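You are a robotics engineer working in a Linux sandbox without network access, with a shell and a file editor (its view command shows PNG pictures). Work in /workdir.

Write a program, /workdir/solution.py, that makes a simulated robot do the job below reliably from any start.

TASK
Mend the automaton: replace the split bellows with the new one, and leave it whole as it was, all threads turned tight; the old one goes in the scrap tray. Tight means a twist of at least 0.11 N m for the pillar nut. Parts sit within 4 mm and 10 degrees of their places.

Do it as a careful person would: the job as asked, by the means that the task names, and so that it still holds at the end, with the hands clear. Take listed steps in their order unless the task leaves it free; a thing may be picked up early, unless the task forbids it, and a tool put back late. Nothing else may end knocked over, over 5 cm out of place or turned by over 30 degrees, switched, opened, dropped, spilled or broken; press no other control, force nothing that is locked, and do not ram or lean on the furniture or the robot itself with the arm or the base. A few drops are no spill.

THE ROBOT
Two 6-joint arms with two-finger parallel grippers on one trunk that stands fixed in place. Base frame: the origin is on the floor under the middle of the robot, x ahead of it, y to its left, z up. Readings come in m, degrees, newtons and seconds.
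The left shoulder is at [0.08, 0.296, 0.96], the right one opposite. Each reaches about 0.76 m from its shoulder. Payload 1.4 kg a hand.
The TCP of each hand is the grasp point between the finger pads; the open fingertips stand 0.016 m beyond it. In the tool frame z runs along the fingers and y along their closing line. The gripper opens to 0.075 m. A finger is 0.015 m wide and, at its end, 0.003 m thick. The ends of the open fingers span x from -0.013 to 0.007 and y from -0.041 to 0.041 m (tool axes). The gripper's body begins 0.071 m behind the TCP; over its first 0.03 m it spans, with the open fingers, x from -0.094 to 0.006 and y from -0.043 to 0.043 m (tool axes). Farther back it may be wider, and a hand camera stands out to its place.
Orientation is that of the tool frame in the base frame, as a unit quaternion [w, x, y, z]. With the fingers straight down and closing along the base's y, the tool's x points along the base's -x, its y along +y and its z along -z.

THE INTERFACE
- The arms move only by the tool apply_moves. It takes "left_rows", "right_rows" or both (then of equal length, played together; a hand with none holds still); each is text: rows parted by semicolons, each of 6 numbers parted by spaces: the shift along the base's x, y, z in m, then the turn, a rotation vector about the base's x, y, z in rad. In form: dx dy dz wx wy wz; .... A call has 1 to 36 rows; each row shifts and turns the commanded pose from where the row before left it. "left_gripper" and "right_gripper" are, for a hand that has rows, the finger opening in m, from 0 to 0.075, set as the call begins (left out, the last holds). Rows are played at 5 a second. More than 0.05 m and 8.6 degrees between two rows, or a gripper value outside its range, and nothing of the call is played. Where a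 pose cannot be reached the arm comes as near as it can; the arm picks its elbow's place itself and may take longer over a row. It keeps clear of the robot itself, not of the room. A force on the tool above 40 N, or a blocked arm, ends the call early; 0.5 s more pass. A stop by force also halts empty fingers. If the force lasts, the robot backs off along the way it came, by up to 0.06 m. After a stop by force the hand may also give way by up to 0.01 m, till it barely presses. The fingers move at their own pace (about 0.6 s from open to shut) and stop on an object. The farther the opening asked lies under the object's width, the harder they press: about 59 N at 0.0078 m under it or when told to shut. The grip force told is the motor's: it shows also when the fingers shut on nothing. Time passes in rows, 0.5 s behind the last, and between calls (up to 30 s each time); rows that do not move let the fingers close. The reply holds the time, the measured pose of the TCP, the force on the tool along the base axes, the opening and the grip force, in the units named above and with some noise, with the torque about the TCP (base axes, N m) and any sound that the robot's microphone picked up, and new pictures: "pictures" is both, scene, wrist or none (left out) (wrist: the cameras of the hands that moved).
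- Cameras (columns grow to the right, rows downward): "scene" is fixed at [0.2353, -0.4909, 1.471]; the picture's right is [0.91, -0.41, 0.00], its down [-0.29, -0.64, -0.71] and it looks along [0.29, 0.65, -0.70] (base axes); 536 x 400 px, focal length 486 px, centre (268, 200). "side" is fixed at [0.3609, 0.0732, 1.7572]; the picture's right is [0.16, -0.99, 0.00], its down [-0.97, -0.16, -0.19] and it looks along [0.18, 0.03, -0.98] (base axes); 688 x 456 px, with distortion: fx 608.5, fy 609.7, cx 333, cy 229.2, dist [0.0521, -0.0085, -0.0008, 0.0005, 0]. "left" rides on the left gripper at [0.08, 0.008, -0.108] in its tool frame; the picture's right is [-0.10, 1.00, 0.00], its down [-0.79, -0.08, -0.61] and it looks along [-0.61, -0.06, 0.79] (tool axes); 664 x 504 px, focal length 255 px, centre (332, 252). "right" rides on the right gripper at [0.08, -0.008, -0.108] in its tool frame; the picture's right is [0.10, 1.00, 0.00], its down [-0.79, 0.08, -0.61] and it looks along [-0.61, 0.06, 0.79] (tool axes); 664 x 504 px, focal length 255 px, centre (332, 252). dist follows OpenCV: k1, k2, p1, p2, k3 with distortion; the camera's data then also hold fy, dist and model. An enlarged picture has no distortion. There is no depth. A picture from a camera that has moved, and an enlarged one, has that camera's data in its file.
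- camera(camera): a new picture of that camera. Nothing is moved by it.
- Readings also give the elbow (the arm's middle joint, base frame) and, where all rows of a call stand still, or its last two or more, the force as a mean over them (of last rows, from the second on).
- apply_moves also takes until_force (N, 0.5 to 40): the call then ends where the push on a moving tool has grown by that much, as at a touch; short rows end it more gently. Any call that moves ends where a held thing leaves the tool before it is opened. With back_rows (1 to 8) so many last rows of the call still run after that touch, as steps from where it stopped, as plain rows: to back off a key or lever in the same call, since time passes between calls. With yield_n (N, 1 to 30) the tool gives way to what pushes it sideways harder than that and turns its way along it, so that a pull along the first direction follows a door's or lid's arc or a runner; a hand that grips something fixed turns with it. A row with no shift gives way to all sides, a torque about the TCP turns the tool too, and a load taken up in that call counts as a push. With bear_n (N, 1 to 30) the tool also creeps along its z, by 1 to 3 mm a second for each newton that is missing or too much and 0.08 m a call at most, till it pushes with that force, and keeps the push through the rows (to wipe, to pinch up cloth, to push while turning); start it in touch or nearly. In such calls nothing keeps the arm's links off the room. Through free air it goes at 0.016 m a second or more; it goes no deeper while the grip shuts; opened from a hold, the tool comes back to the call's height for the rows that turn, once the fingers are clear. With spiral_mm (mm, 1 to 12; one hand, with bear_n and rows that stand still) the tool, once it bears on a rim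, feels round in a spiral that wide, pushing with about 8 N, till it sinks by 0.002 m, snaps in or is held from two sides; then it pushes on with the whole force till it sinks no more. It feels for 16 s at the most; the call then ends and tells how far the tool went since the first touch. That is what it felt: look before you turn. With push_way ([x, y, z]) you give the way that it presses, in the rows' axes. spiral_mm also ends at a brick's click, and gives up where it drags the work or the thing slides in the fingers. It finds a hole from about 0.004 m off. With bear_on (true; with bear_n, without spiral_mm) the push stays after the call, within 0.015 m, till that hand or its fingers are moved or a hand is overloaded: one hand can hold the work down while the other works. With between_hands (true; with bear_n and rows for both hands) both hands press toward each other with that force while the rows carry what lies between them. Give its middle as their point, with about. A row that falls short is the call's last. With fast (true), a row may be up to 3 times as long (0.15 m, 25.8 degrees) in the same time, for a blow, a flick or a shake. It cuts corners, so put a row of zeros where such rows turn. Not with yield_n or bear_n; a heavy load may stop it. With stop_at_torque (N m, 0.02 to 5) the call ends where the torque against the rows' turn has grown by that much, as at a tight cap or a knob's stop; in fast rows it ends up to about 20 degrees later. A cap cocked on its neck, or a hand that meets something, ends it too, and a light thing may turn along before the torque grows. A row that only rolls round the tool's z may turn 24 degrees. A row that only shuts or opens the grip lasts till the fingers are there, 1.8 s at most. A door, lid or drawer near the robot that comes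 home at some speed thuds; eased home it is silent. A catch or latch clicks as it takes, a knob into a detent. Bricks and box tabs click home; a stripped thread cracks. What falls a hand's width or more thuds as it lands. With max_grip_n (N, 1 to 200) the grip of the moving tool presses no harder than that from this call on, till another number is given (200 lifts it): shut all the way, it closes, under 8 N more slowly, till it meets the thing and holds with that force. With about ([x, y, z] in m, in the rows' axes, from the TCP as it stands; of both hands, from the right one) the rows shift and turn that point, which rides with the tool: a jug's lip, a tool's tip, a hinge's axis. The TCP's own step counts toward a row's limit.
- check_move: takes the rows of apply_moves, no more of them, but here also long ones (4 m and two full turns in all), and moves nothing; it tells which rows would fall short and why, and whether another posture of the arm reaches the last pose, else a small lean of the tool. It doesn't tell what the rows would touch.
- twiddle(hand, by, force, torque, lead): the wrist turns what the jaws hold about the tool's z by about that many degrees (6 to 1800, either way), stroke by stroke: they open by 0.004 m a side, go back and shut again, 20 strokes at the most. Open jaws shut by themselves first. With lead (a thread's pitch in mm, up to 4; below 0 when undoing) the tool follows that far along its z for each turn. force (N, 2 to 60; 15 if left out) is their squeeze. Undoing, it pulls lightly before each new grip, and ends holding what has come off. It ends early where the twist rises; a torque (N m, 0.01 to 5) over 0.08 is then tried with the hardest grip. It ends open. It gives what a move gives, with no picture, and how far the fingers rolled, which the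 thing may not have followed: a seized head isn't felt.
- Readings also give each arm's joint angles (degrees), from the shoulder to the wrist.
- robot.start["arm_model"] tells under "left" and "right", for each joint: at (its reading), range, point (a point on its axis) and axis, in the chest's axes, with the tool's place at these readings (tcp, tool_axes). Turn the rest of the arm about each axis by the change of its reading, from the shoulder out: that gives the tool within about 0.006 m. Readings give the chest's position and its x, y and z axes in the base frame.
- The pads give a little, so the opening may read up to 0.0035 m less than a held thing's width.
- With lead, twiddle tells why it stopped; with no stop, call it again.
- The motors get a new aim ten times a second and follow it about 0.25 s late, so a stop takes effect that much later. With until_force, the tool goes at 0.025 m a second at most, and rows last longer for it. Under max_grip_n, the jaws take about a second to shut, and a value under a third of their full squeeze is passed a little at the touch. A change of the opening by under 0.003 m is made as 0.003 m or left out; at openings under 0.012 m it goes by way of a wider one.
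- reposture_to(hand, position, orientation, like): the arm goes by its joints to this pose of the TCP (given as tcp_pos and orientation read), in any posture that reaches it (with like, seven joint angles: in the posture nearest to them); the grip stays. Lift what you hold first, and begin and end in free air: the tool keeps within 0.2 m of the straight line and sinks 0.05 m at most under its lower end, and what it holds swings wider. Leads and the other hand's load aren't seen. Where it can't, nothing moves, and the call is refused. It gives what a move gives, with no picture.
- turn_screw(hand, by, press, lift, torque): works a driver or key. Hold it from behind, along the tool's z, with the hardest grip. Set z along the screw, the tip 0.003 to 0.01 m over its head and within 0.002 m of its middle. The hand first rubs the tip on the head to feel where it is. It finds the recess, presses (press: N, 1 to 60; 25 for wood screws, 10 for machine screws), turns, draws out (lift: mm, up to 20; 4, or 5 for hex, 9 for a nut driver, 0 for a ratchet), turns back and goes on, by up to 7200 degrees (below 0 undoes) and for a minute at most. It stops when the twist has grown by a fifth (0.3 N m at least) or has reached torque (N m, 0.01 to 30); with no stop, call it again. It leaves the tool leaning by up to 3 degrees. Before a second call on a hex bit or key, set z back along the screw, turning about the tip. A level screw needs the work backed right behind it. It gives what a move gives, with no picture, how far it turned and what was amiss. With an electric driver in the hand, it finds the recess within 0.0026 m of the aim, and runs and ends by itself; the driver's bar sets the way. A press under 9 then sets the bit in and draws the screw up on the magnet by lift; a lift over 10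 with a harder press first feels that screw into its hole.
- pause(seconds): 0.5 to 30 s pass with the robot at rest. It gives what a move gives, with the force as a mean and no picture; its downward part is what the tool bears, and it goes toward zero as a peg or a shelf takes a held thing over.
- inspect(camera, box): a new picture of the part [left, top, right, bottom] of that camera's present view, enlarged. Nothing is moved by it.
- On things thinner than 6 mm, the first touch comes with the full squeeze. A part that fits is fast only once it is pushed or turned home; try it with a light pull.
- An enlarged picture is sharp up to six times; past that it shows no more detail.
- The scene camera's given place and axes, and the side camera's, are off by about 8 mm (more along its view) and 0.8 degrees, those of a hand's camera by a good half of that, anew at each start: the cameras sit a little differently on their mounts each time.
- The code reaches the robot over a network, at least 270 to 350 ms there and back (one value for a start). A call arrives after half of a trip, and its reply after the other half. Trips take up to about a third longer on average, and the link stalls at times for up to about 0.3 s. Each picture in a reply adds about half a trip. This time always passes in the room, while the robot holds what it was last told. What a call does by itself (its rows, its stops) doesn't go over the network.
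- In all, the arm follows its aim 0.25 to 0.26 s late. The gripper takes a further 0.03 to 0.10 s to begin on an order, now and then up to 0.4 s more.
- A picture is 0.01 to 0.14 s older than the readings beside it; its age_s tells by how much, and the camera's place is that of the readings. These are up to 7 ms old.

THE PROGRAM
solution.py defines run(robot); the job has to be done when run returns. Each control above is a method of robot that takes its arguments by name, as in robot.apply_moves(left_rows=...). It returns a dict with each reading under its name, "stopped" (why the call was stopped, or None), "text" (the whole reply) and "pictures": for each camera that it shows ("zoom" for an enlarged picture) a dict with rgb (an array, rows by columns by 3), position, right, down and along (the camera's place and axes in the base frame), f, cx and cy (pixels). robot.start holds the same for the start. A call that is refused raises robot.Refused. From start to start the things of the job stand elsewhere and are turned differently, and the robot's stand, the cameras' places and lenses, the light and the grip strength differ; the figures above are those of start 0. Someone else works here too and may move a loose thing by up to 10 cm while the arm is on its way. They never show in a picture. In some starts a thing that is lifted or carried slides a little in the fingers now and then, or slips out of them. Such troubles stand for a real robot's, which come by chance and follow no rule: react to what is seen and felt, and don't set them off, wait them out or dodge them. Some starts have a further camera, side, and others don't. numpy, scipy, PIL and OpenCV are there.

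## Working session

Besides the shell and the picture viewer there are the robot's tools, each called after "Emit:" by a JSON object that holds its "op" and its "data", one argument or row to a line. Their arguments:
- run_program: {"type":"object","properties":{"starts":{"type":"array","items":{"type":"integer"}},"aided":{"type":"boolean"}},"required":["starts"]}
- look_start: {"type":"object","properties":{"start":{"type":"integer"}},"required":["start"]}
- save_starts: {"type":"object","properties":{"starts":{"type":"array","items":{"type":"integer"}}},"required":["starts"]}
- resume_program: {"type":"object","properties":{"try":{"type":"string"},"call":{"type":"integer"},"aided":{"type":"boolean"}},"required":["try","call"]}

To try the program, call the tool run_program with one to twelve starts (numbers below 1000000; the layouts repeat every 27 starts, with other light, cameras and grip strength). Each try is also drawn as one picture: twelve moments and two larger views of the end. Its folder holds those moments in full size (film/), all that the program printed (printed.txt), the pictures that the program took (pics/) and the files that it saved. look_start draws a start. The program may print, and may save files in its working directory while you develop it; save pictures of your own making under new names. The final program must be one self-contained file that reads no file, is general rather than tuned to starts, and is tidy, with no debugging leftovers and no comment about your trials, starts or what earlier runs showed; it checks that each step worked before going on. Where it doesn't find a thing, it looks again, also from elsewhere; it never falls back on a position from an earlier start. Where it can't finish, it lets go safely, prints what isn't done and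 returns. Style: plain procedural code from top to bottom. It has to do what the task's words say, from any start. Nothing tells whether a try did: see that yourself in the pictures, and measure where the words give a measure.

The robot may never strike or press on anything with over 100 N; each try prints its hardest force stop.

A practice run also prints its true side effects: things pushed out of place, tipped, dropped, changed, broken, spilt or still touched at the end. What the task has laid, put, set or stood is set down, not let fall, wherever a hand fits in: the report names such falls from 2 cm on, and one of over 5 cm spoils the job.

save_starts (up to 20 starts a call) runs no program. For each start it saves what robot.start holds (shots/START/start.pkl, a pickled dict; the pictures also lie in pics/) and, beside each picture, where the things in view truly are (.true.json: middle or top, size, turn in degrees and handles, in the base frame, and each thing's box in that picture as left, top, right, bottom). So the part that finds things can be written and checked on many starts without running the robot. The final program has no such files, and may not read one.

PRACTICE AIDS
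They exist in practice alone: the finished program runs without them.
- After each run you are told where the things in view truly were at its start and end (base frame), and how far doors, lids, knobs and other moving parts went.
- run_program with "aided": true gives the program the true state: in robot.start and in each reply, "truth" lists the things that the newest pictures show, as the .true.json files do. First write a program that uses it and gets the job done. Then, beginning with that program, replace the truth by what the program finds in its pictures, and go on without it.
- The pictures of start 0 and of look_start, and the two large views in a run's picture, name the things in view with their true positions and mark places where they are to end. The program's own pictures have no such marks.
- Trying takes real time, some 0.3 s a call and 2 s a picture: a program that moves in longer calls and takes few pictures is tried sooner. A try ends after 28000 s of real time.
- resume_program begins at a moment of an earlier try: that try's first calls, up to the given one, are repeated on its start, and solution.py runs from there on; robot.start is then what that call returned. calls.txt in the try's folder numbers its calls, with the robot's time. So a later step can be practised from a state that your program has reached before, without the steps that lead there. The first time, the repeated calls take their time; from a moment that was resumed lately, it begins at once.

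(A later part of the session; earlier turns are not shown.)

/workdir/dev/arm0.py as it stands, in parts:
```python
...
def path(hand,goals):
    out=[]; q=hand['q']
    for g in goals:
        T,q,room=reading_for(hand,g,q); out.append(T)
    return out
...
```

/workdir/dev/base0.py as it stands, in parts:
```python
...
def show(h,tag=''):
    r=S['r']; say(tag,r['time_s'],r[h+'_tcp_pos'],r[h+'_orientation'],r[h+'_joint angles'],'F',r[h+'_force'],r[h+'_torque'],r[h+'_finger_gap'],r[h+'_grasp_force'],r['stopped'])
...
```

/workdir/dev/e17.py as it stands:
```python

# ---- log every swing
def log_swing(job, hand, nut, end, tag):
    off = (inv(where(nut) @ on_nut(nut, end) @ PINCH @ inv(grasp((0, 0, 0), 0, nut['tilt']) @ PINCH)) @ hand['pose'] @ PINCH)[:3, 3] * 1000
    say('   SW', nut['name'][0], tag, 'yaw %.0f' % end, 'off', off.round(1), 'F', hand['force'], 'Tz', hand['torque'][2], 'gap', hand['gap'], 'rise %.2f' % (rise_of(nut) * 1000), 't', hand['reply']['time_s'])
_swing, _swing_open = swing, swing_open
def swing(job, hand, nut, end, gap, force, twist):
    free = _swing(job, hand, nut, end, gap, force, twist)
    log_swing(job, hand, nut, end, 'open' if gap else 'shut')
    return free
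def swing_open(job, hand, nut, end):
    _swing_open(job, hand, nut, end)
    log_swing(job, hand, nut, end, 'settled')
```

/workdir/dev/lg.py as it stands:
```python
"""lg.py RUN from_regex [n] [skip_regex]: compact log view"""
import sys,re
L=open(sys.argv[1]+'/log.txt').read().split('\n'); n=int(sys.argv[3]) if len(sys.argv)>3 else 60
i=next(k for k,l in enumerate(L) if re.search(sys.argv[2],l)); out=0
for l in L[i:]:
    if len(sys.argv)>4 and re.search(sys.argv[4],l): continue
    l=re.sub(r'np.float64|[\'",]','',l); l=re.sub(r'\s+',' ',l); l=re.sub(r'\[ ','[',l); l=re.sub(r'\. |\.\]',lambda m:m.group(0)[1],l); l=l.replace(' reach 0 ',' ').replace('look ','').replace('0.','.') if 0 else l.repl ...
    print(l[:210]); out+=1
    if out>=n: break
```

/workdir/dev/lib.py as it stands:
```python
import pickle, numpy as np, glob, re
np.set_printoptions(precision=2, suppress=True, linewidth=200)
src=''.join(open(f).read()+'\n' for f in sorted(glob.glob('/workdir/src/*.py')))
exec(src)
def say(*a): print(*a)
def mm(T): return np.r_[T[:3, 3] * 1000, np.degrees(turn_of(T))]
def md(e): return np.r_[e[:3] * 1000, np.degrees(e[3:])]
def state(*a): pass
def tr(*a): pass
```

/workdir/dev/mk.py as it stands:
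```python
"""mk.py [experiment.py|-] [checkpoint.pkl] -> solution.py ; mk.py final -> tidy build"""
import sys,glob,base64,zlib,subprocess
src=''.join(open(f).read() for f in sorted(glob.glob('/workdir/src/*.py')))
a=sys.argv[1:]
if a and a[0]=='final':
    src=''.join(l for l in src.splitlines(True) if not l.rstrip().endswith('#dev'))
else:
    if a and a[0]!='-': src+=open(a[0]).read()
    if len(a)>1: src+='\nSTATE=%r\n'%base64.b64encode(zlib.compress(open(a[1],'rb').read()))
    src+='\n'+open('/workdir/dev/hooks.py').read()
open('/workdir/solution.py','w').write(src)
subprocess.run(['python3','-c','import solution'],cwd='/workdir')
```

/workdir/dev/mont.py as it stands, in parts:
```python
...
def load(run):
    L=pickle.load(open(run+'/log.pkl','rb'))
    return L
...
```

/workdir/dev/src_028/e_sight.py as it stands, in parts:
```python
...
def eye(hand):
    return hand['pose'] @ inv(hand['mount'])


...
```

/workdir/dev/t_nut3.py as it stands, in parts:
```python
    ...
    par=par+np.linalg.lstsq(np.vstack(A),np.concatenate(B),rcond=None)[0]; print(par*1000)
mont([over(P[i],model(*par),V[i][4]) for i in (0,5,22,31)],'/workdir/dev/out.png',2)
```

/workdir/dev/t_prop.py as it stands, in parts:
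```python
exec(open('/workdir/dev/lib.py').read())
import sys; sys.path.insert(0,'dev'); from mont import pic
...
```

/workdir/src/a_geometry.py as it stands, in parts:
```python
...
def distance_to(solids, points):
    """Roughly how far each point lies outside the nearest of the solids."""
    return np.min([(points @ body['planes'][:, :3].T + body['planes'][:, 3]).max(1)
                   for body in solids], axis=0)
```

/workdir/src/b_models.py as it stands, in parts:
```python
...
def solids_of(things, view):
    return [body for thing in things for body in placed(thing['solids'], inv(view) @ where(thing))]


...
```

```bash
cd /workdir && grep -v "comb\|go height" runs/039_start122/log.txt | sed -E 's/ +/ /g' | cut -c1-170 | sed -n '23,75p'
```

```text
FOUND plate [471.21 200.99 751.95 -4.03 -30.53 -8.82] [0. 0. 1.]
 TR [('top plate', [0.457, 0.201, 0.759], -95.0, 31), ('movement ', [0.529, 0.09, 0.779], -90.0, 0)]
 #23 look l bed q 0.94 reach 0.012 [-0.2 -0.9 0.3 0. 0. -0.2]
 finch [1. 1.01 1.04 0.82 0.92 0.66 0.3 0.28] True
HOLD plate yaw -99 tilt 0 ease 1
 #25 look l bed q 0.94 reach 0.012 [ 1.1 -0.6 0.4 -0.3 -0.4 -0. ]
 #26 look l bed q 0.88 reach 0.005 [ 0. -0. -0.3 0. -0.3 0.2]
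 #27 look l bed q 0.89 reach 0.005 [-0.3 -0.2 0.7 0.2 -0. 0.2]
 round t 1356.6 pinch [-78.9 103.4 30.1] yaw -96 lag [-0.5 1.7 -0.8] F [0.3, 0.2, 0.8] Tz -0.03 gap 0.0618 thing [-69.4 111.1 15.9 -3.3 -30.6 -6. ] 
 sink t 1357.8 pinch [-78.2 104.1 27.8] yaw -96 lag [ 1.4 0.6 -0.5] F [1.5, -2.5, -2.8] Tz 0.06 gap 0.0618 
 sink t 1358.9 pinch [-75.9 103.4 26.2] yaw -96 lag [ 1.4 0.5 -0.8] F [-4.1, 1.6, 2.2] Tz 0.02 gap 0.0618 
 sink t 1359.9 pinch [-73.9 102.4 24.2] yaw -96 lag [ 0.9 1. -0.7] F [-1.4, 0.9, 1.3] Tz 0.0 gap 0.0618 
 sink t 1360.9 pinch [-73.7 102.5 23.7] yaw -96 lag [ 1.4 1. -2.2] F [-2.5, 0.5, 2.5] Tz 0.02 gap 0.0618 
 sink t 1362.0 pinch [-73.7 102.8 23.6] yaw -96 lag [ 2. 0.7 -4.1] F [-3.1, 0.8, 4.2] Tz 0.0 gap 0.0618 
 sink t 1363.0 pinch [-73.6 102.6 23.2] yaw -96 lag [ 2.4 0.7 -5.7] F [-7.9, 2.5, 8.5] Tz 0.04 gap 0.0618 
 sink t 1364.0 pinch [-73.5 102.6 23.1] yaw -96 lag [ 2.8 0.6 -7.7] F [-5.9, 1.5, 8.7] Tz 0.01 gap 0.0618 
 sink t 1366.5 pinch [-70.9 101.3 20.3] yaw -96 lag [ 0.3 1.9 -6.7] F [-4.0, 0.6, 6.4] Tz 0.01 gap 0.049 
 sink t 1367.5 pinch [-70.8 101.3 20.2] yaw -96 lag [ 0.2 1.9 -8.6] F [-5.1, 1.3, 8.9] Tz 0.02 gap 0.049 
 closed t 1369.2 pinch [-70.9 101.2 20. ] yaw -96 lag [ 0.3 2. -8.3] F [-6.2, 1.7, 8.1] Tz -0.09 gap 0.0454 thing [-69.4 111.1 15.9 -3.3 -30.6 -6. ] 
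 lift t 1371.1 pinch [-70.9 101.3 20.2] yaw -96 lag [ 0.3 2. -0.5] F [-2.5, -0.6, 1.2] Tz -0.01 gap 0.0454 thing [-68. 111. 17.1 -3.3 -30.6 -6. ] 
 lift t 1373.1 pinch [-82.2 105.8 23.3] yaw -96 lag [11.5 -2.4 11.6] F [0.1, -0.5, -3.3] Tz 0.02 gap 0.0454 thing [-79.5 115.5 20.1 -3. -27.3 -6.3] 
 lift t 1375.6 pinch [-71.7 100.8 41.5] yaw -95 lag [12.2 -2.1 14.1] F [1.2, 0.3, -4.5] Tz 0.0 gap 0.0454 thing [-68.8 110.5 38.2 -3.9 -30.2 -6. ] 
 lift t 1377.4 pinch [-70.4 100.8 51.7] yaw -96 lag [11.8 -1.7 14.4] F [1.1, 0.1, -4.3] Tz -0.03 gap 0.0454 thing [-67.6 110.5 48.5 -3.4 -30.7 -6.1] 
SPOT [-135.31 203.55 -0. -0. -0. -6.65]
 #28 look l bed q 0.97 reach 0.012 [-0.8 3.5 2.5 -0.6 0.1 -0.1]
 #29 look l plate q 0.99 reach 0.002 [ 0.3 0.3 -4.6 2.1 -1.3 0. ]
 TR [('top plate', [0.401, 0.29, 0.793], -96.0, 3), ('movement ', [0.529, 0.09, 0.779], -90.0, 0)]
 sink t 1386.6 pinch [-135.5 193. 25.4] yaw -97 lag [4.6 1.9 3.5] F [-0.1, -0.7, -1.8] Tz 0.08 gap 0.0454 thing [-134.3 203.1 17. 0.1 -0.1 -6.7] 
 sink t 1387.7 pinch [-134.5 192.6 23.8] yaw -97 lag [3.3 2.5 3.1] F [-0.3, -0.6, -0.7] Tz 0.05 gap 0.0454 thing [-133.3 202.7 15.4 0.1 -0.2 -6.8] 
 sink t 1388.7 pinch [-136.1 193.5 21.4] yaw -97 lag [4.2 2.1 3.5] F [-1.5, 0.7, -1.5] Tz 0.02 gap 0.0454 thing [-135. 203.5 13. 0. 0.2 -6.7] 
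 sink t 1389.7 pinch [-135.7 193.6 20.1] yaw -97 lag [3.7 2. 2.8] F [-0.3, -0.7, -0.9] Tz 0.04 gap 0.0454 thing [-134.6 203.6 11.7 0. 0.2 -6.7] 
 sink t 1390.7 pinch [-135.9 193.5 17.7] yaw -97 lag [3.6 2. 3.2] F [1.5, -2.0, -0.4] Tz 0.02 gap 0.0454 thing [-134.7 203.6 9.3 0. 0. -6.7] 
 sink t 1391.8 pinch [-135.5 193.2 16.2] yaw -97 lag [3.1 2.3 2.7] F [0.8, -1.1, 0.8] Tz 0.04 gap 0.0454 thing [-134.4 203.3 7.8 0. 0. -6.7] 
 sink t 1392.8 pinch [-135.9 193.4 14.7] yaw -97 lag [3.1 2.2 2.2] F [-0.4, 0.2, -1.7] Tz 0.02 gap 0.0454 thing [-134.8 203.4 6.2 -0.3 0. -6.6] 
 sink t 1393.8 pinch [-136.2 193.7 13.2] yaw -97 lag [3.2 1.9 1.7] F [-0.8, 0.3, -0.2] Tz 0.02 gap 0.0454 thing [-135. 203.7 4.7 -0.2 -0.1 -6.7] 
 sink t 1394.9 pinch [-135.7 194. 12.7] yaw -97 lag [2.6 1.5 0.2] F [-0.4, -1.0, -0.6] Tz -0.01 gap 0.0454 thing [-134.5 204.1 4.3 0.1 -0.2 -6.6] 
 sink t 1395.9 pinch [-135.7 193.4 12.1] yaw -97 lag [ 2.3 1.9 -1.2] F [0.5, 0.1, 7.8] Tz 0.0 gap 0.0454 thing [-134.5 203.5 3.7 0.3 -0.2 -6.7] 
 sink t 1396.9 pinch [-135.5 193.6 12.2] yaw -97 lag [ 1.9 1.9 -3.3] F [-1.2, -0.6, 3.1] Tz 0.01 gap 0.0454 thing [-134.4 203.6 3.8 0.3 -0.2 -6.7] 
 open t 1399.2 pinch [-135.4 193.2 12.1] yaw -97 lag [-0.1 0.3 -0.9] F [-0.3, -0.5, 1.7] Tz 0.02 gap 0.0624 thing [-134.7 203.2 3.9 0.1 -0.2 -6.7] 
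 #31 look l plate q 0.99 reach 0.005 [ 0.3 0.4 0.8 0.6 -0.1 0. ]
HOLD plate yaw 81 tilt 20 ease 1
HOLD plate yaw 81 tilt 20 ease 1
 #32 look l bed q 0.98 reach 0.012 [ 1.7 -0.3 2.2 1. -0.2 -0.2]
 #33 look l plate q 0.96 reach 0.012 [ 2.1 -1.3 -0.5 -3.1 0.8 -0. ]
 #34 look l plate q 0.91 reach 0.005 [-1.9 -7.3 2.9 -0.8 -0.3 0.3]
 #35 look l plate q 0.99 reach 0.005 [ 0.7 -0.3 -1.8 -1.5 0.2 -0.3]
 round t 1424.8 pinch [-128.8 232.2 14.1] yaw 84 lag [ 0.8 -0.3 -0.5] F [-0.5, 0.1, 2.6] Tz 0.02 gap 0.0624 thing [-132.1 201.3 1.9 -0. -0. -6.7] 
 sink t 1425.8 pinch [-128.8 231.4 12. ] yaw 83 lag [ 0.8 0.4 -0.4] F [-2.0, -1.7, 1.1] Tz 0.06 gap 0.0624 
 sink t 1426.8 pinch [-128.5 231.8 11.4] yaw 83 lag [ 0.7 0.2 -1.8] F [-2.8, -0.7, 2.5] Tz -0.03 gap 0.0624 
 sink t 1427.9 pinch [-128.4 231.4 11.4] yaw 83 lag [ 0.6 0.7 -3.8] F [0.2, -0.3, 1.4] Tz -0.02 gap 0.0624 
 sink t 1428.9 pinch [-128. 231.7 11.1] yaw 83 lag [ 0.2 0.8 -5.5] F [0.2, 0.1, 2.5] Tz -0.07 gap 0.0624 
 sink t 1429.9 pinch [-127.8 231.7 11. ] yaw 83 lag [-0.2 1. -7.4] F [1.1, 0.9, 4.7] Tz -0.07 gap 0.0624 
 closed t 1431.7 pinch [-128.7 231.4 10.8] yaw 83 lag [ 0.7 1.3 -7.2] F [0.0, 0.6, 3.9] Tz -0.04 gap 0.0454 thing [-132.1 201.3 1.9 -0. -0. -6.7] 
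```

```bash
cd /workdir && python3 dev/mk.py dev/e17.py
```

```text
(no output)
```

Emit:
{"op": "run_program", "data": {
  "starts": [135,139,141,142,144,145,147,148,149,152,153,154]
}}

```text
start 135: the program ran to its end; ended at 2140 s after 1070 calls; force stops 0; side effects: none; picture: runs/040_start135/film.png
truly, at the start (base frame, m): great wheel middle [0.538, 0.17, 0.772], turned -90.0 degrees; song pinion middle [0.519, 0.139, 0.774], turned -90.0 degrees; new bellows middle [0.635, 0.173, 0.765], turned 129.0 degrees; top plate middle [0.53, 0.14, 0.809], turned -90.0 degrees; pillar nut middle [0.53, 0.202, 0.811], turned -90.0 degrees; pillar nut middle [0.53, 0.078, 0.811], turned -90.0 degrees; clockwork finch middle [0.531, 0.152, 0.837], turned -90.0 degrees; split bellows middle [0.53, 0.104, 0.789], turned -90.0 degrees; scrap top [0.476, -0.131, 0.744], turned -54.0 degrees; scrap tray middle [0.476, -0.131, 0.751], turned -54.0 degrees; movement bed middle [0.53, 0.14, 0.779], turned -90.0 degrees; finch rest middle [0.554, 0.423, 0.749], turned -87.0 degrees
truly, at the end (base frame, m): great wheel middle [0.538, 0.169, 0.772], turned -91.0 degrees; song pinion middle [0.519, 0.138, 0.774], turned -90.0 degrees; new bellows middle [0.53, 0.103, 0.789], turned 89.0 degrees; top plate middle [0.53, 0.139, 0.809], turned -90.0 degrees; pillar nut middle [0.53, 0.201, 0.811], turned 100.0 degrees; pillar nut middle [0.529, 0.077, 0.811], turned -130.0 degrees; clockwork finch middle [0.531, 0.15, 0.837], turned -90.0 degrees; split bellows middle [0.481, -0.129, 0.769], turned -99.0 degrees; scrap top [0.476, -0.131, 0.744], turned -54.0 degrees; scrap tray middle [0.476, -0.131, 0.751], turned -54.0 degrees; finch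 rest middle [0.554, 0.423, 0.749], turned -87.0 degrees; movement bed middle [0.53, 0.139, 0.779], turned -91.0 degrees
The bellows is changed and both nuts are tight.

start 139: the program ran to its end; ended at 1894 s after 902 calls; force stops 0; side effects: none; picture: runs/040_start139/film.png
truly, at the start (base frame, m): great wheel middle [0.538, 0.17, 0.772], turned -90.0 degrees; song pinion middle [0.519, 0.138, 0.774], turned -90.0 degrees; new bellows middle [0.602, 0.292, 0.765], turned -114.0 degrees; top plate middle [0.53, 0.14, 0.809], turned -90.0 degrees; pillar nut middle [0.53, 0.202, 0.811], turned -90.0 degrees; pillar nut middle [0.53, 0.078, 0.811], turned -90.0 degrees; clockwork finch middle [0.531, 0.152, 0.837], turned -90.0 degrees; split bellows middle [0.53, 0.104, 0.789], turned -90.0 degrees; scrap top [0.499, -0.168, 0.744], turned -106.0 degrees; finch rest middle [0.41, 0.369, 0.749], turned -85.0 degrees; movement bed middle [0.53, 0.14, 0.779], turned -90.0 degrees; scrap tray middle [0.499, -0.168, 0.751], turned -106.0 degrees
truly, at the end (base frame, m): great wheel middle [0.536, 0.169, 0.772], turned -90.0 degrees; song pinion middle [0.517, 0.137, 0.774], turned -90.0 degrees; new bellows middle [0.529, 0.103, 0.789], turned -90.0 degrees; top plate middle [0.527, 0.139, 0.809], turned -90.0 degrees; pillar nut middle [0.528, 0.201, 0.811], turned 67.0 degrees; pillar nut middle [0.528, 0.077, 0.811], turned 119.0 degrees; clockwork finch middle [0.528, 0.151, 0.837], turned -91.0 degrees; split bellows middle [0.506, -0.166, 0.769], turned -106.0 degrees; scrap top [0.499, -0.168, 0.744], turned -106.0 degrees; finch rest middle [0.41, 0.369, 0.749], turned -85.0 degrees; scrap tray middle [0.499, -0.168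, 0.751], turned -106.0 degrees; movement bed middle [0.528, 0.139, 0.779], turned -90.0 degrees
The bellows is changed and both nuts are tight.

start 141: the program ran to its end; ended at 1734 s after 795 calls; force stops 0; side effects: none; picture: runs/040_start141/film.png
truly, at the start (base frame, m): great wheel middle [0.438, 0.12, 0.772], turned -90.0 degrees; song pinion middle [0.419, 0.088, 0.774], turned -90.0 degrees; new bellows middle [0.473, 0.292, 0.765], turned 116.0 degrees; top plate middle [0.43, 0.09, 0.809], turned -90.0 degrees; pillar nut middle [0.43, 0.152, 0.811], turned -90.0 degrees; pillar nut middle [0.43, 0.028, 0.811], turned -90.0 degrees; clockwork finch middle [0.431, 0.102, 0.837], turned -90.0 degrees; split bellows middle [0.43, 0.054, 0.789], turned -90.0 degrees; scrap top [0.456, -0.204, 0.744], turned -64.0 degrees; finch rest middle [0.289, 0.312, 0.749], turned -117.0 degrees; movement bed middle [0.43, 0.09, 0.779], turned -90.0 degrees; scrap tray middle [0.456, -0.204, 0.751], turned -64.0 degrees
truly, at the end (base frame, m): great wheel middle [0.437, 0.12, 0.772], turned -90.0 degrees; song pinion middle [0.418, 0.088, 0.774], turned -90.0 degrees; new bellows middle [0.43, 0.054, 0.789], turned 90.0 degrees; top plate middle [0.43, 0.09, 0.809], turned -90.0 degrees; pillar nut middle [0.429, 0.152, 0.811], turned 93.0 degrees; pillar nut middle [0.429, 0.028, 0.811], turned 72.0 degrees; clockwork finch middle [0.431, 0.102, 0.837], turned -89.0 degrees; split bellows middle [0.46, -0.204, 0.769], turned -124.0 degrees; scrap top [0.456, -0.204, 0.744], turned -64.0 degrees; finch rest middle [0.289, 0.312, 0.749], turned -117.0 degrees; scrap tray middle [0.456, -0.204, 0.751], turned -64.0 degrees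; movement bed middle [0.429, 0.09, 0.779], turned -90.0 degrees
The bellows is changed and both nuts are tight.

start 142: the program ran to its end; ended at 3215 s after 1001 calls; force stops 0; side effects: none; picture: runs/040_start142/film.png
truly, at the start (base frame, m): great wheel middle [0.538, 0.12, 0.772], turned -90.0 degrees; song pinion middle [0.519, 0.089, 0.774], turned -90.0 degrees; new bellows middle [0.592, 0.312, 0.765], turned -82.0 degrees; top plate middle [0.53, 0.09, 0.809], turned -90.0 degrees; pillar nut middle [0.53, 0.152, 0.811], turned -90.0 degrees; pillar nut middle [0.53, 0.028, 0.811], turned -90.0 degrees; clockwork finch middle [0.531, 0.102, 0.837], turned -90.0 degrees; split bellows middle [0.53, 0.054, 0.789], turned -90.0 degrees; scrap top [0.44, -0.134, 0.744], turned -112.0 degrees; scrap tray middle [0.44, -0.134, 0.751], turned -112.0 degrees; finch rest middle [0.511, 0.306, 0.749], turned -105.0 degrees; movement bed middle [0.53, 0.09, 0.779], turned -90.0 degrees
truly, at the end (base frame, m): great wheel middle [0.538, 0.119, 0.772], turned -89.0 degrees; song pinion middle [0.52, 0.087, 0.774], turned -89.0 degrees; new bellows middle [0.592, 0.312, 0.765], turned -82.0 degrees; top plate middle [0.411, 0.095, 0.749], turned -89.0 degrees; pillar nut middle [0.448, 0.218, 0.747], turned -171.0 degrees; pillar nut middle [0.434, -0.027, 0.747], turned 78.0 degrees; clockwork finch middle [0.411, 0.107, 0.777], turned -89.0 degrees; split bellows middle [0.453, -0.129, 0.769], turned -97.0 degrees; scrap top [0.44, -0.134, 0.744], turned -112.0 degrees; finch rest middle [0.511, 0.306, 0.749], turned -105.0 degrees; scrap tray middle [0.44, -0.134, 0.751], turned -112.0 degrees; movement bed middle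 [0.531, 0.089, 0.779], turned -89.0 degrees
Trying again: the old bellows is not in the tray.
Trying again: the old bellows can't be found.
Trying again: the old bellows can't be found.
Trying again: the old bellows can't be found.
Trying again: the old bellows can't be found.
Trying again: the old bellows can't be found.
Trying again: the old bellows can't be found.
Stopped: the old bellows can't be found. Not done: put the split bellows in the tray; put in the new bellows; put back the top plate; screw on the left nut; screw on the right nut; see the finch in its place.

start 144: the program ran to its end; ended at 2268 s after 1167 calls; force stops 0; side effects: none; picture: runs/040_start144/film.png
truly, at the start (base frame, m): great wheel middle [0.538, 0.07, 0.772], turned -90.0 degrees; song pinion middle [0.519, 0.039, 0.774], turned -90.0 degrees; new bellows middle [0.573, 0.282, 0.765], turned -100.0 degrees; top plate middle [0.53, 0.04, 0.809], turned -90.0 degrees; pillar nut middle [0.53, 0.102, 0.811], turned -90.0 degrees; pillar nut middle [0.53, -0.022, 0.811], turned -90.0 degrees; clockwork finch middle [0.531, 0.052, 0.837], turned -90.0 degrees; split bellows middle [0.53, 0.004, 0.789], turned -90.0 degrees; scrap top [0.431, -0.141, 0.744], turned -78.0 degrees; scrap tray middle [0.431, -0.141, 0.751], turned -78.0 degrees; finch rest middle [0.422, 0.129, 0.749], turned -96.0 degrees; movement bed middle [0.53, 0.04, 0.779], turned -90.0 degrees
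truly, at the end (base frame, m): great wheel middle [0.538, 0.07, 0.772], turned -90.0 degrees; song pinion middle [0.519, 0.038, 0.774], turned -90.0 degrees; new bellows middle [0.529, 0.004, 0.789], turned -90.0 degrees; top plate middle [0.53, 0.039, 0.809], turned -90.0 degrees; pillar nut middle [0.531, 0.102, 0.811], turned 95.0 degrees; pillar nut middle [0.53, -0.022, 0.811], turned -10.0 degrees; clockwork finch middle [0.532, 0.051, 0.837], turned -90.0 degrees; split bellows middle [0.436, -0.14, 0.769], turned -94.0 degrees; scrap top [0.431, -0.141, 0.744], turned -78.0 degrees; scrap tray middle [0.431, -0.141, 0.751], turned -78.0 degrees; finch rest middle [0.422, 0.129, 0.749], turned -96.0 degrees; movement bed middle [0.53, 0.04, 0.779], turned -90.0 degrees
The bellows is changed and both nuts are tight.

start 145: the program ran to its end; ended at 1776 s after 881 calls; force stops 0; side effects: none; picture: runs/040_start145/film.png
truly, at the start (base frame, m): great wheel middle [0.438, 0.12, 0.772], turned -90.0 degrees; song pinion middle [0.419, 0.088, 0.774], turned -90.0 degrees; new bellows middle [0.547, 0.197, 0.765], turned 46.0 degrees; top plate middle [0.43, 0.09, 0.809], turned -90.0 degrees; pillar nut middle [0.43, 0.152, 0.811], turned -90.0 degrees; pillar nut middle [0.43, 0.028, 0.811], turned -90.0 degrees; clockwork finch middle [0.431, 0.102, 0.837], turned -90.0 degrees; split bellows middle [0.43, 0.054, 0.789], turned -90.0 degrees; scrap top [0.455, -0.169, 0.744], turned -59.0 degrees; scrap tray middle [0.455, -0.169, 0.751], turned -59.0 degrees; finch rest middle [0.286, 0.286, 0.749], turned -56.0 degrees; movement bed middle [0.43, 0.09, 0.779], turned -90.0 degrees
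truly, at the end (base frame, m): great wheel middle [0.438, 0.12, 0.772], turned -90.0 degrees; song pinion middle [0.419, 0.089, 0.774], turned -90.0 degrees; new bellows middle [0.43, 0.054, 0.789], turned 89.0 degrees; top plate middle [0.43, 0.09, 0.809], turned -91.0 degrees; pillar nut middle [0.43, 0.152, 0.811], turned 160.0 degrees; pillar nut middle [0.429, 0.028, 0.811], turned 62.0 degrees; clockwork finch middle [0.432, 0.102, 0.837], turned -91.0 degrees; split bellows middle [0.459, -0.168, 0.769], turned -119.0 degrees; scrap top [0.455, -0.169, 0.744], turned -59.0 degrees; finch rest middle [0.286, 0.286, 0.749], turned -56.0 degrees; scrap tray middle [0.455, -0.169, 0.751], turned -59.0 degrees; movement bed middle [0.43, 0.09, 0.779], turned -91.0 degrees
Trying again: the right nut has slipped out of the fingers.
The bellows is changed and both nuts are tight.

start 147: the program ran to its end; ended at 2257 s after 1147 calls; force stops 0; side effects: none; picture: runs/040_start147/film.png
truly, at the start (base frame, m): great wheel middle [0.538, 0.12, 0.772], turned -90.0 degrees; song pinion middle [0.519, 0.088, 0.774], turned -90.0 degrees; new bellows middle [0.668, 0.172, 0.765], turned -118.0 degrees; top plate middle [0.53, 0.09, 0.809], turned -90.0 degrees; pillar nut middle [0.53, 0.152, 0.811], turned -90.0 degrees; pillar nut middle [0.53, 0.028, 0.811], turned -90.0 degrees; clockwork finch middle [0.531, 0.102, 0.837], turned -90.0 degrees; split bellows middle [0.53, 0.054, 0.789], turned -90.0 degrees; scrap top [0.576, -0.166, 0.744], turned -64.0 degrees; movement bed middle [0.53, 0.09, 0.779], turned -90.0 degrees; finch rest middle [0.558, 0.326, 0.749], turned -74.0 degrees; scrap tray middle [0.576, -0.166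, 0.751], turned -64.0 degrees
truly, at the end (base frame, m): great wheel middle [0.537, 0.119, 0.772], turned -90.0 degrees; song pinion middle [0.518, 0.088, 0.774], turned -90.0 degrees; new bellows middle [0.53, 0.053, 0.789], turned -90.0 degrees; top plate middle [0.53, 0.089, 0.809], turned -90.0 degrees; pillar nut middle [0.529, 0.151, 0.811], turned 159.0 degrees; pillar nut middle [0.529, 0.027, 0.811], turned 59.0 degrees; clockwork finch middle [0.531, 0.101, 0.837], turned -90.0 degrees; split bellows middle [0.583, -0.168, 0.769], turned -110.0 degrees; scrap top [0.576, -0.166, 0.744], turned -64.0 degrees; finch rest middle [0.558, 0.326, 0.749], turned -74.0 degrees; movement bed middle [0.529, 0.089, 0.779], turned -90.0 degrees; scrap tray middle [0.576, -0.166, 0.751], turned -64.0 degrees
The bellows is changed and both nuts are tight.

start 148: the program ran to its end; ended at 1802 s after 844 calls; force stops 0; side effects: none; picture: runs/040_start148/film.png
truly, at the start (base frame, m): great wheel middle [0.438, 0.12, 0.772], turned -90.0 degrees; song pinion middle [0.419, 0.089, 0.774], turned -90.0 degrees; new bellows middle [0.526, 0.229, 0.765], turned -100.0 degrees; top plate middle [0.43, 0.09, 0.809], turned -90.0 degrees; pillar nut middle [0.43, 0.152, 0.811], turned -90.0 degrees; pillar nut middle [0.43, 0.028, 0.811], turned -90.0 degrees; clockwork finch middle [0.431, 0.102, 0.837], turned -90.0 degrees; split bellows middle [0.43, 0.054, 0.789], turned -90.0 degrees; scrap top [0.458, -0.12, 0.744], turned -104.0 degrees; finch rest middle [0.313, 0.206, 0.749], turned -84.0 degrees; movement bed middle [0.43, 0.09, 0.779], turned -90.0 degrees; scrap tray middle [0.458, -0.12, 0.751], turned -104.0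 degrees
truly, at the end (base frame, m): great wheel middle [0.438, 0.12, 0.772], turned -90.0 degrees; song pinion middle [0.419, 0.088, 0.774], turned -90.0 degrees; new bellows middle [0.43, 0.053, 0.789], turned -90.0 degrees; top plate middle [0.431, 0.09, 0.809], turned -90.0 degrees; pillar nut middle [0.43, 0.152, 0.811], turned 115.0 degrees; pillar nut middle [0.43, 0.028, 0.811], turned 69.0 degrees; clockwork finch middle [0.432, 0.102, 0.837], turned -91.0 degrees; split bellows middle [0.462, -0.121, 0.769], turned -119.0 degrees; scrap top [0.458, -0.12, 0.744], turned -104.0 degrees; finch rest middle [0.313, 0.206, 0.749], turned -84.0 degrees; scrap tray middle [0.458, -0.12, 0.751], turned -104.0 degrees; movement bed middle [0.43, 0.09, 0.779], turned -90.0 degrees
Trying again: the plate has slipped out of the fingers.
The bellows is changed and both nuts are tight.

start 149: the program ran to its end; ended at 1048 s after 512 calls; force stops 0; side effects: none; picture: runs/040_start149/film.png
truly, at the start (base frame, m): great wheel middle [0.538, 0.12, 0.772], turned -90.0 degrees; song pinion middle [0.519, 0.088, 0.774], turned -90.0 degrees; new bellows middle [0.425, 0.155, 0.765], turned -8.0 degrees; top plate middle [0.53, 0.09, 0.809], turned -90.0 degrees; pillar nut middle [0.53, 0.152, 0.811], turned -90.0 degrees; pillar nut middle [0.53, 0.028, 0.811], turned -90.0 degrees; clockwork finch middle [0.531, 0.102, 0.837], turned -90.0 degrees; split bellows middle [0.53, 0.054, 0.789], turned -90.0 degrees; scrap top [0.537, -0.128, 0.744], turned -88.0 degrees; scrap tray middle [0.537, -0.128, 0.751], turned -88.0 degrees; finch rest middle [0.502, 0.367, 0.749], turned -72.0 degrees; movement bed middle [0.53,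 0.09, 0.779], turned -90.0 degrees
truly, at the end (base frame, m): great wheel middle [0.537, 0.119, 0.772], turned -90.0 degrees; song pinion middle [0.519, 0.088, 0.774], turned -90.0 degrees; new bellows middle [0.425, 0.155, 0.765], turned -8.0 degrees; top plate middle [0.493, 0.097, 0.789], turned -90.0 degrees; pillar nut middle [0.568, 0.188, 0.747], turned -67.0 degrees; pillar nut middle [0.452, -0.047, 0.747], turned -59.0 degrees; clockwork finch middle [0.467, 0.108, 0.8], turned -89.0 degrees; split bellows middle [0.53, 0.053, 0.789], turned -90.0 degrees; scrap top [0.537, -0.128, 0.744], turned -88.0 degrees; finch rest middle [0.502, 0.367, 0.749], turned -72.0 degrees; scrap tray middle [0.537, -0.128, 0.751], turned -88.0 degrees; movement bed middle [0.529, 0.089, 0.779], turned -90.0 degrees
Trying again: the left nut has slipped out of the fingers.
Trying again: the hand can't reach a place for the plate.
Trying again: the hand can't reach a place for the plate.
Trying again: the hand can't reach a place for the plate.
Trying again: the hand can't reach a place for the plate.
Trying again: the hand can't reach a place for the plate.
Trying again: the hand can't reach a place for the plate.
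Trying again: the hand can't reach a place for the plate.
Stopped: the hand can't reach a place for the plate. Not done: lift off the top plate; put the split bellows in the tray; put in the new bellows; put back the top plate; screw on the left nut; screw on the right nut; see the finch in its place.
While letting go: the hand can't reach a place for the plate.

start 152: the program ran to its end; ended at 1827 s after 899 calls; force stops 0; side effects: none; picture: runs/040_start152/film.png
truly, at the start (base frame, m): great wheel middle [0.488, 0.12, 0.772], turned -90.0 degrees; song pinion middle [0.469, 0.089, 0.774], turned -90.0 degrees; new bellows middle [0.619, 0.119, 0.765], turned -32.0 degrees; top plate middle [0.48, 0.09, 0.809], turned -90.0 degrees; pillar nut middle [0.48, 0.152, 0.811], turned -90.0 degrees; pillar nut middle [0.48, 0.028, 0.811], turned -90.0 degrees; clockwork finch middle [0.481, 0.102, 0.837], turned -90.0 degrees; split bellows middle [0.48, 0.054, 0.789], turned -90.0 degrees; scrap top [0.542, -0.224, 0.744], turned -114.0 degrees; movement bed middle [0.48, 0.09, 0.779], turned -90.0 degrees; finch rest middle [0.514, 0.298, 0.749], turned -121.0 degrees; scrap tray middle [0.542, -0.224, 0.751], turned -114.0 degrees
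truly, at the end (base frame, m): great wheel middle [0.488, 0.12, 0.772], turned -90.0 degrees; song pinion middle [0.469, 0.088, 0.774], turned -90.0 degrees; new bellows middle [0.479, 0.054, 0.789], turned -90.0 degrees; top plate middle [0.48, 0.09, 0.809], turned -90.0 degrees; pillar nut middle [0.48, 0.152, 0.811], turned 97.0 degrees; pillar nut middle [0.48, 0.028, 0.811], turned 62.0 degrees; clockwork finch middle [0.482, 0.102, 0.837], turned -92.0 degrees; split bellows middle [0.546, -0.225, 0.769], turned -129.0 degrees; scrap top [0.542, -0.224, 0.744], turned -114.0 degrees; finch rest middle [0.514, 0.298, 0.749], turned -121.0 degrees; scrap tray middle [0.542, -0.224, 0.751], turned -114.0 degrees; movement bed middle [0.48, 0.09, 0.779], turned -90.0 degrees
Trying again: the plate has slipped out of the fingers.
The bellows is changed and both nuts are tight.

start 153: the program ran to its end; ended at 1940 s after 951 calls; force stops 0; side effects: none; picture: runs/040_start153/film.png
truly, at the start (base frame, m): great wheel middle [0.488, 0.07, 0.772], turned -90.0 degrees; song pinion middle [0.469, 0.038, 0.774], turned -90.0 degrees; new bellows middle [0.5, 0.167, 0.765], turned 159.0 degrees; top plate middle [0.48, 0.04, 0.809], turned -90.0 degrees; pillar nut middle [0.48, 0.102, 0.811], turned -90.0 degrees; pillar nut middle [0.48, -0.022, 0.811], turned -90.0 degrees; clockwork finch middle [0.481, 0.052, 0.837], turned -90.0 degrees; split bellows middle [0.48, 0.004, 0.789], turned -90.0 degrees; scrap top [0.444, -0.298, 0.744], turned -73.0 degrees; movement bed middle [0.48, 0.04, 0.779], turned -90.0 degrees; scrap tray middle [0.444, -0.298, 0.751], turned -73.0 degrees; finch rest middle [0.468, 0.274, 0.749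], turned -104.0 degrees
truly, at the end (base frame, m): great wheel middle [0.488, 0.069, 0.772], turned -90.0 degrees; song pinion middle [0.469, 0.038, 0.774], turned -90.0 degrees; new bellows middle [0.48, 0.003, 0.789], turned 90.0 degrees; top plate middle [0.48, 0.039, 0.809], turned -90.0 degrees; pillar nut middle [0.479, 0.101, 0.811], turned 131.0 degrees; pillar nut middle [0.48, -0.023, 0.811], turned 50.0 degrees; clockwork finch middle [0.481, 0.051, 0.837], turned -88.0 degrees; split bellows middle [0.446, -0.298, 0.769], turned -118.0 degrees; scrap top [0.444, -0.298, 0.744], turned -73.0 degrees; scrap tray middle [0.444, -0.298, 0.751], turned -73.0 degrees; finch rest middle [0.468, 0.274, 0.749], turned -104.0 degrees; movement bed middle [0.48, 0.039, 0.779], turned -90.0 degrees
The bellows is changed and both nuts are tight.

start 154: the program ran to its end; ended at 1961 s after 1021 calls; force stops 0; side effects: none; picture: runs/040_start154/film.png
truly, at the start (base frame, m): great wheel middle [0.488, 0.07, 0.772], turned -90.0 degrees; song pinion middle [0.469, 0.038, 0.774], turned -90.0 degrees; new bellows middle [0.501, 0.22, 0.765], turned -157.0 degrees; top plate middle [0.48, 0.04, 0.809], turned -90.0 degrees; pillar nut middle [0.48, 0.102, 0.811], turned -90.0 degrees; pillar nut middle [0.48, -0.022, 0.811], turned -90.0 degrees; clockwork finch middle [0.481, 0.052, 0.837], turned -90.0 degrees; split bellows middle [0.48, 0.004, 0.789], turned -90.0 degrees; scrap top [0.38, -0.275, 0.744], turned -128.0 degrees; scrap tray middle [0.38, -0.275, 0.751], turned -128.0 degrees; movement bed middle [0.48, 0.04, 0.779], turned -90.0 degrees; finch rest middle [0.468, 0.316, 0.749], turned -113.0 degrees
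truly, at the end (base frame, m): great wheel middle [0.487, 0.07, 0.772], turned -90.0 degrees; song pinion middle [0.468, 0.038, 0.774], turned -90.0 degrees; new bellows middle [0.478, 0.003, 0.789], turned 90.0 degrees; top plate middle [0.479, 0.039, 0.809], turned -90.0 degrees; pillar nut middle [0.479, 0.102, 0.811], turned 104.0 degrees; pillar nut middle [0.478, -0.022, 0.811], turned 35.0 degrees; clockwork finch middle [0.48, 0.051, 0.837], turned -91.0 degrees; split bellows middle [0.383, -0.275, 0.769], turned -128.0 degrees; scrap top [0.38, -0.275, 0.744], turned -128.0 degrees; scrap tray middle [0.38, -0.275, 0.751], turned -128.0 degrees; finch rest middle [0.468, 0.316, 0.749], turned -113.0 degrees; movement bed middle [0.479, 0.04, 0.779], turned -90.0 degrees
Trying again: the right nut has slipped out of the fingers.
The bellows is changed and both nuts are tight.
```

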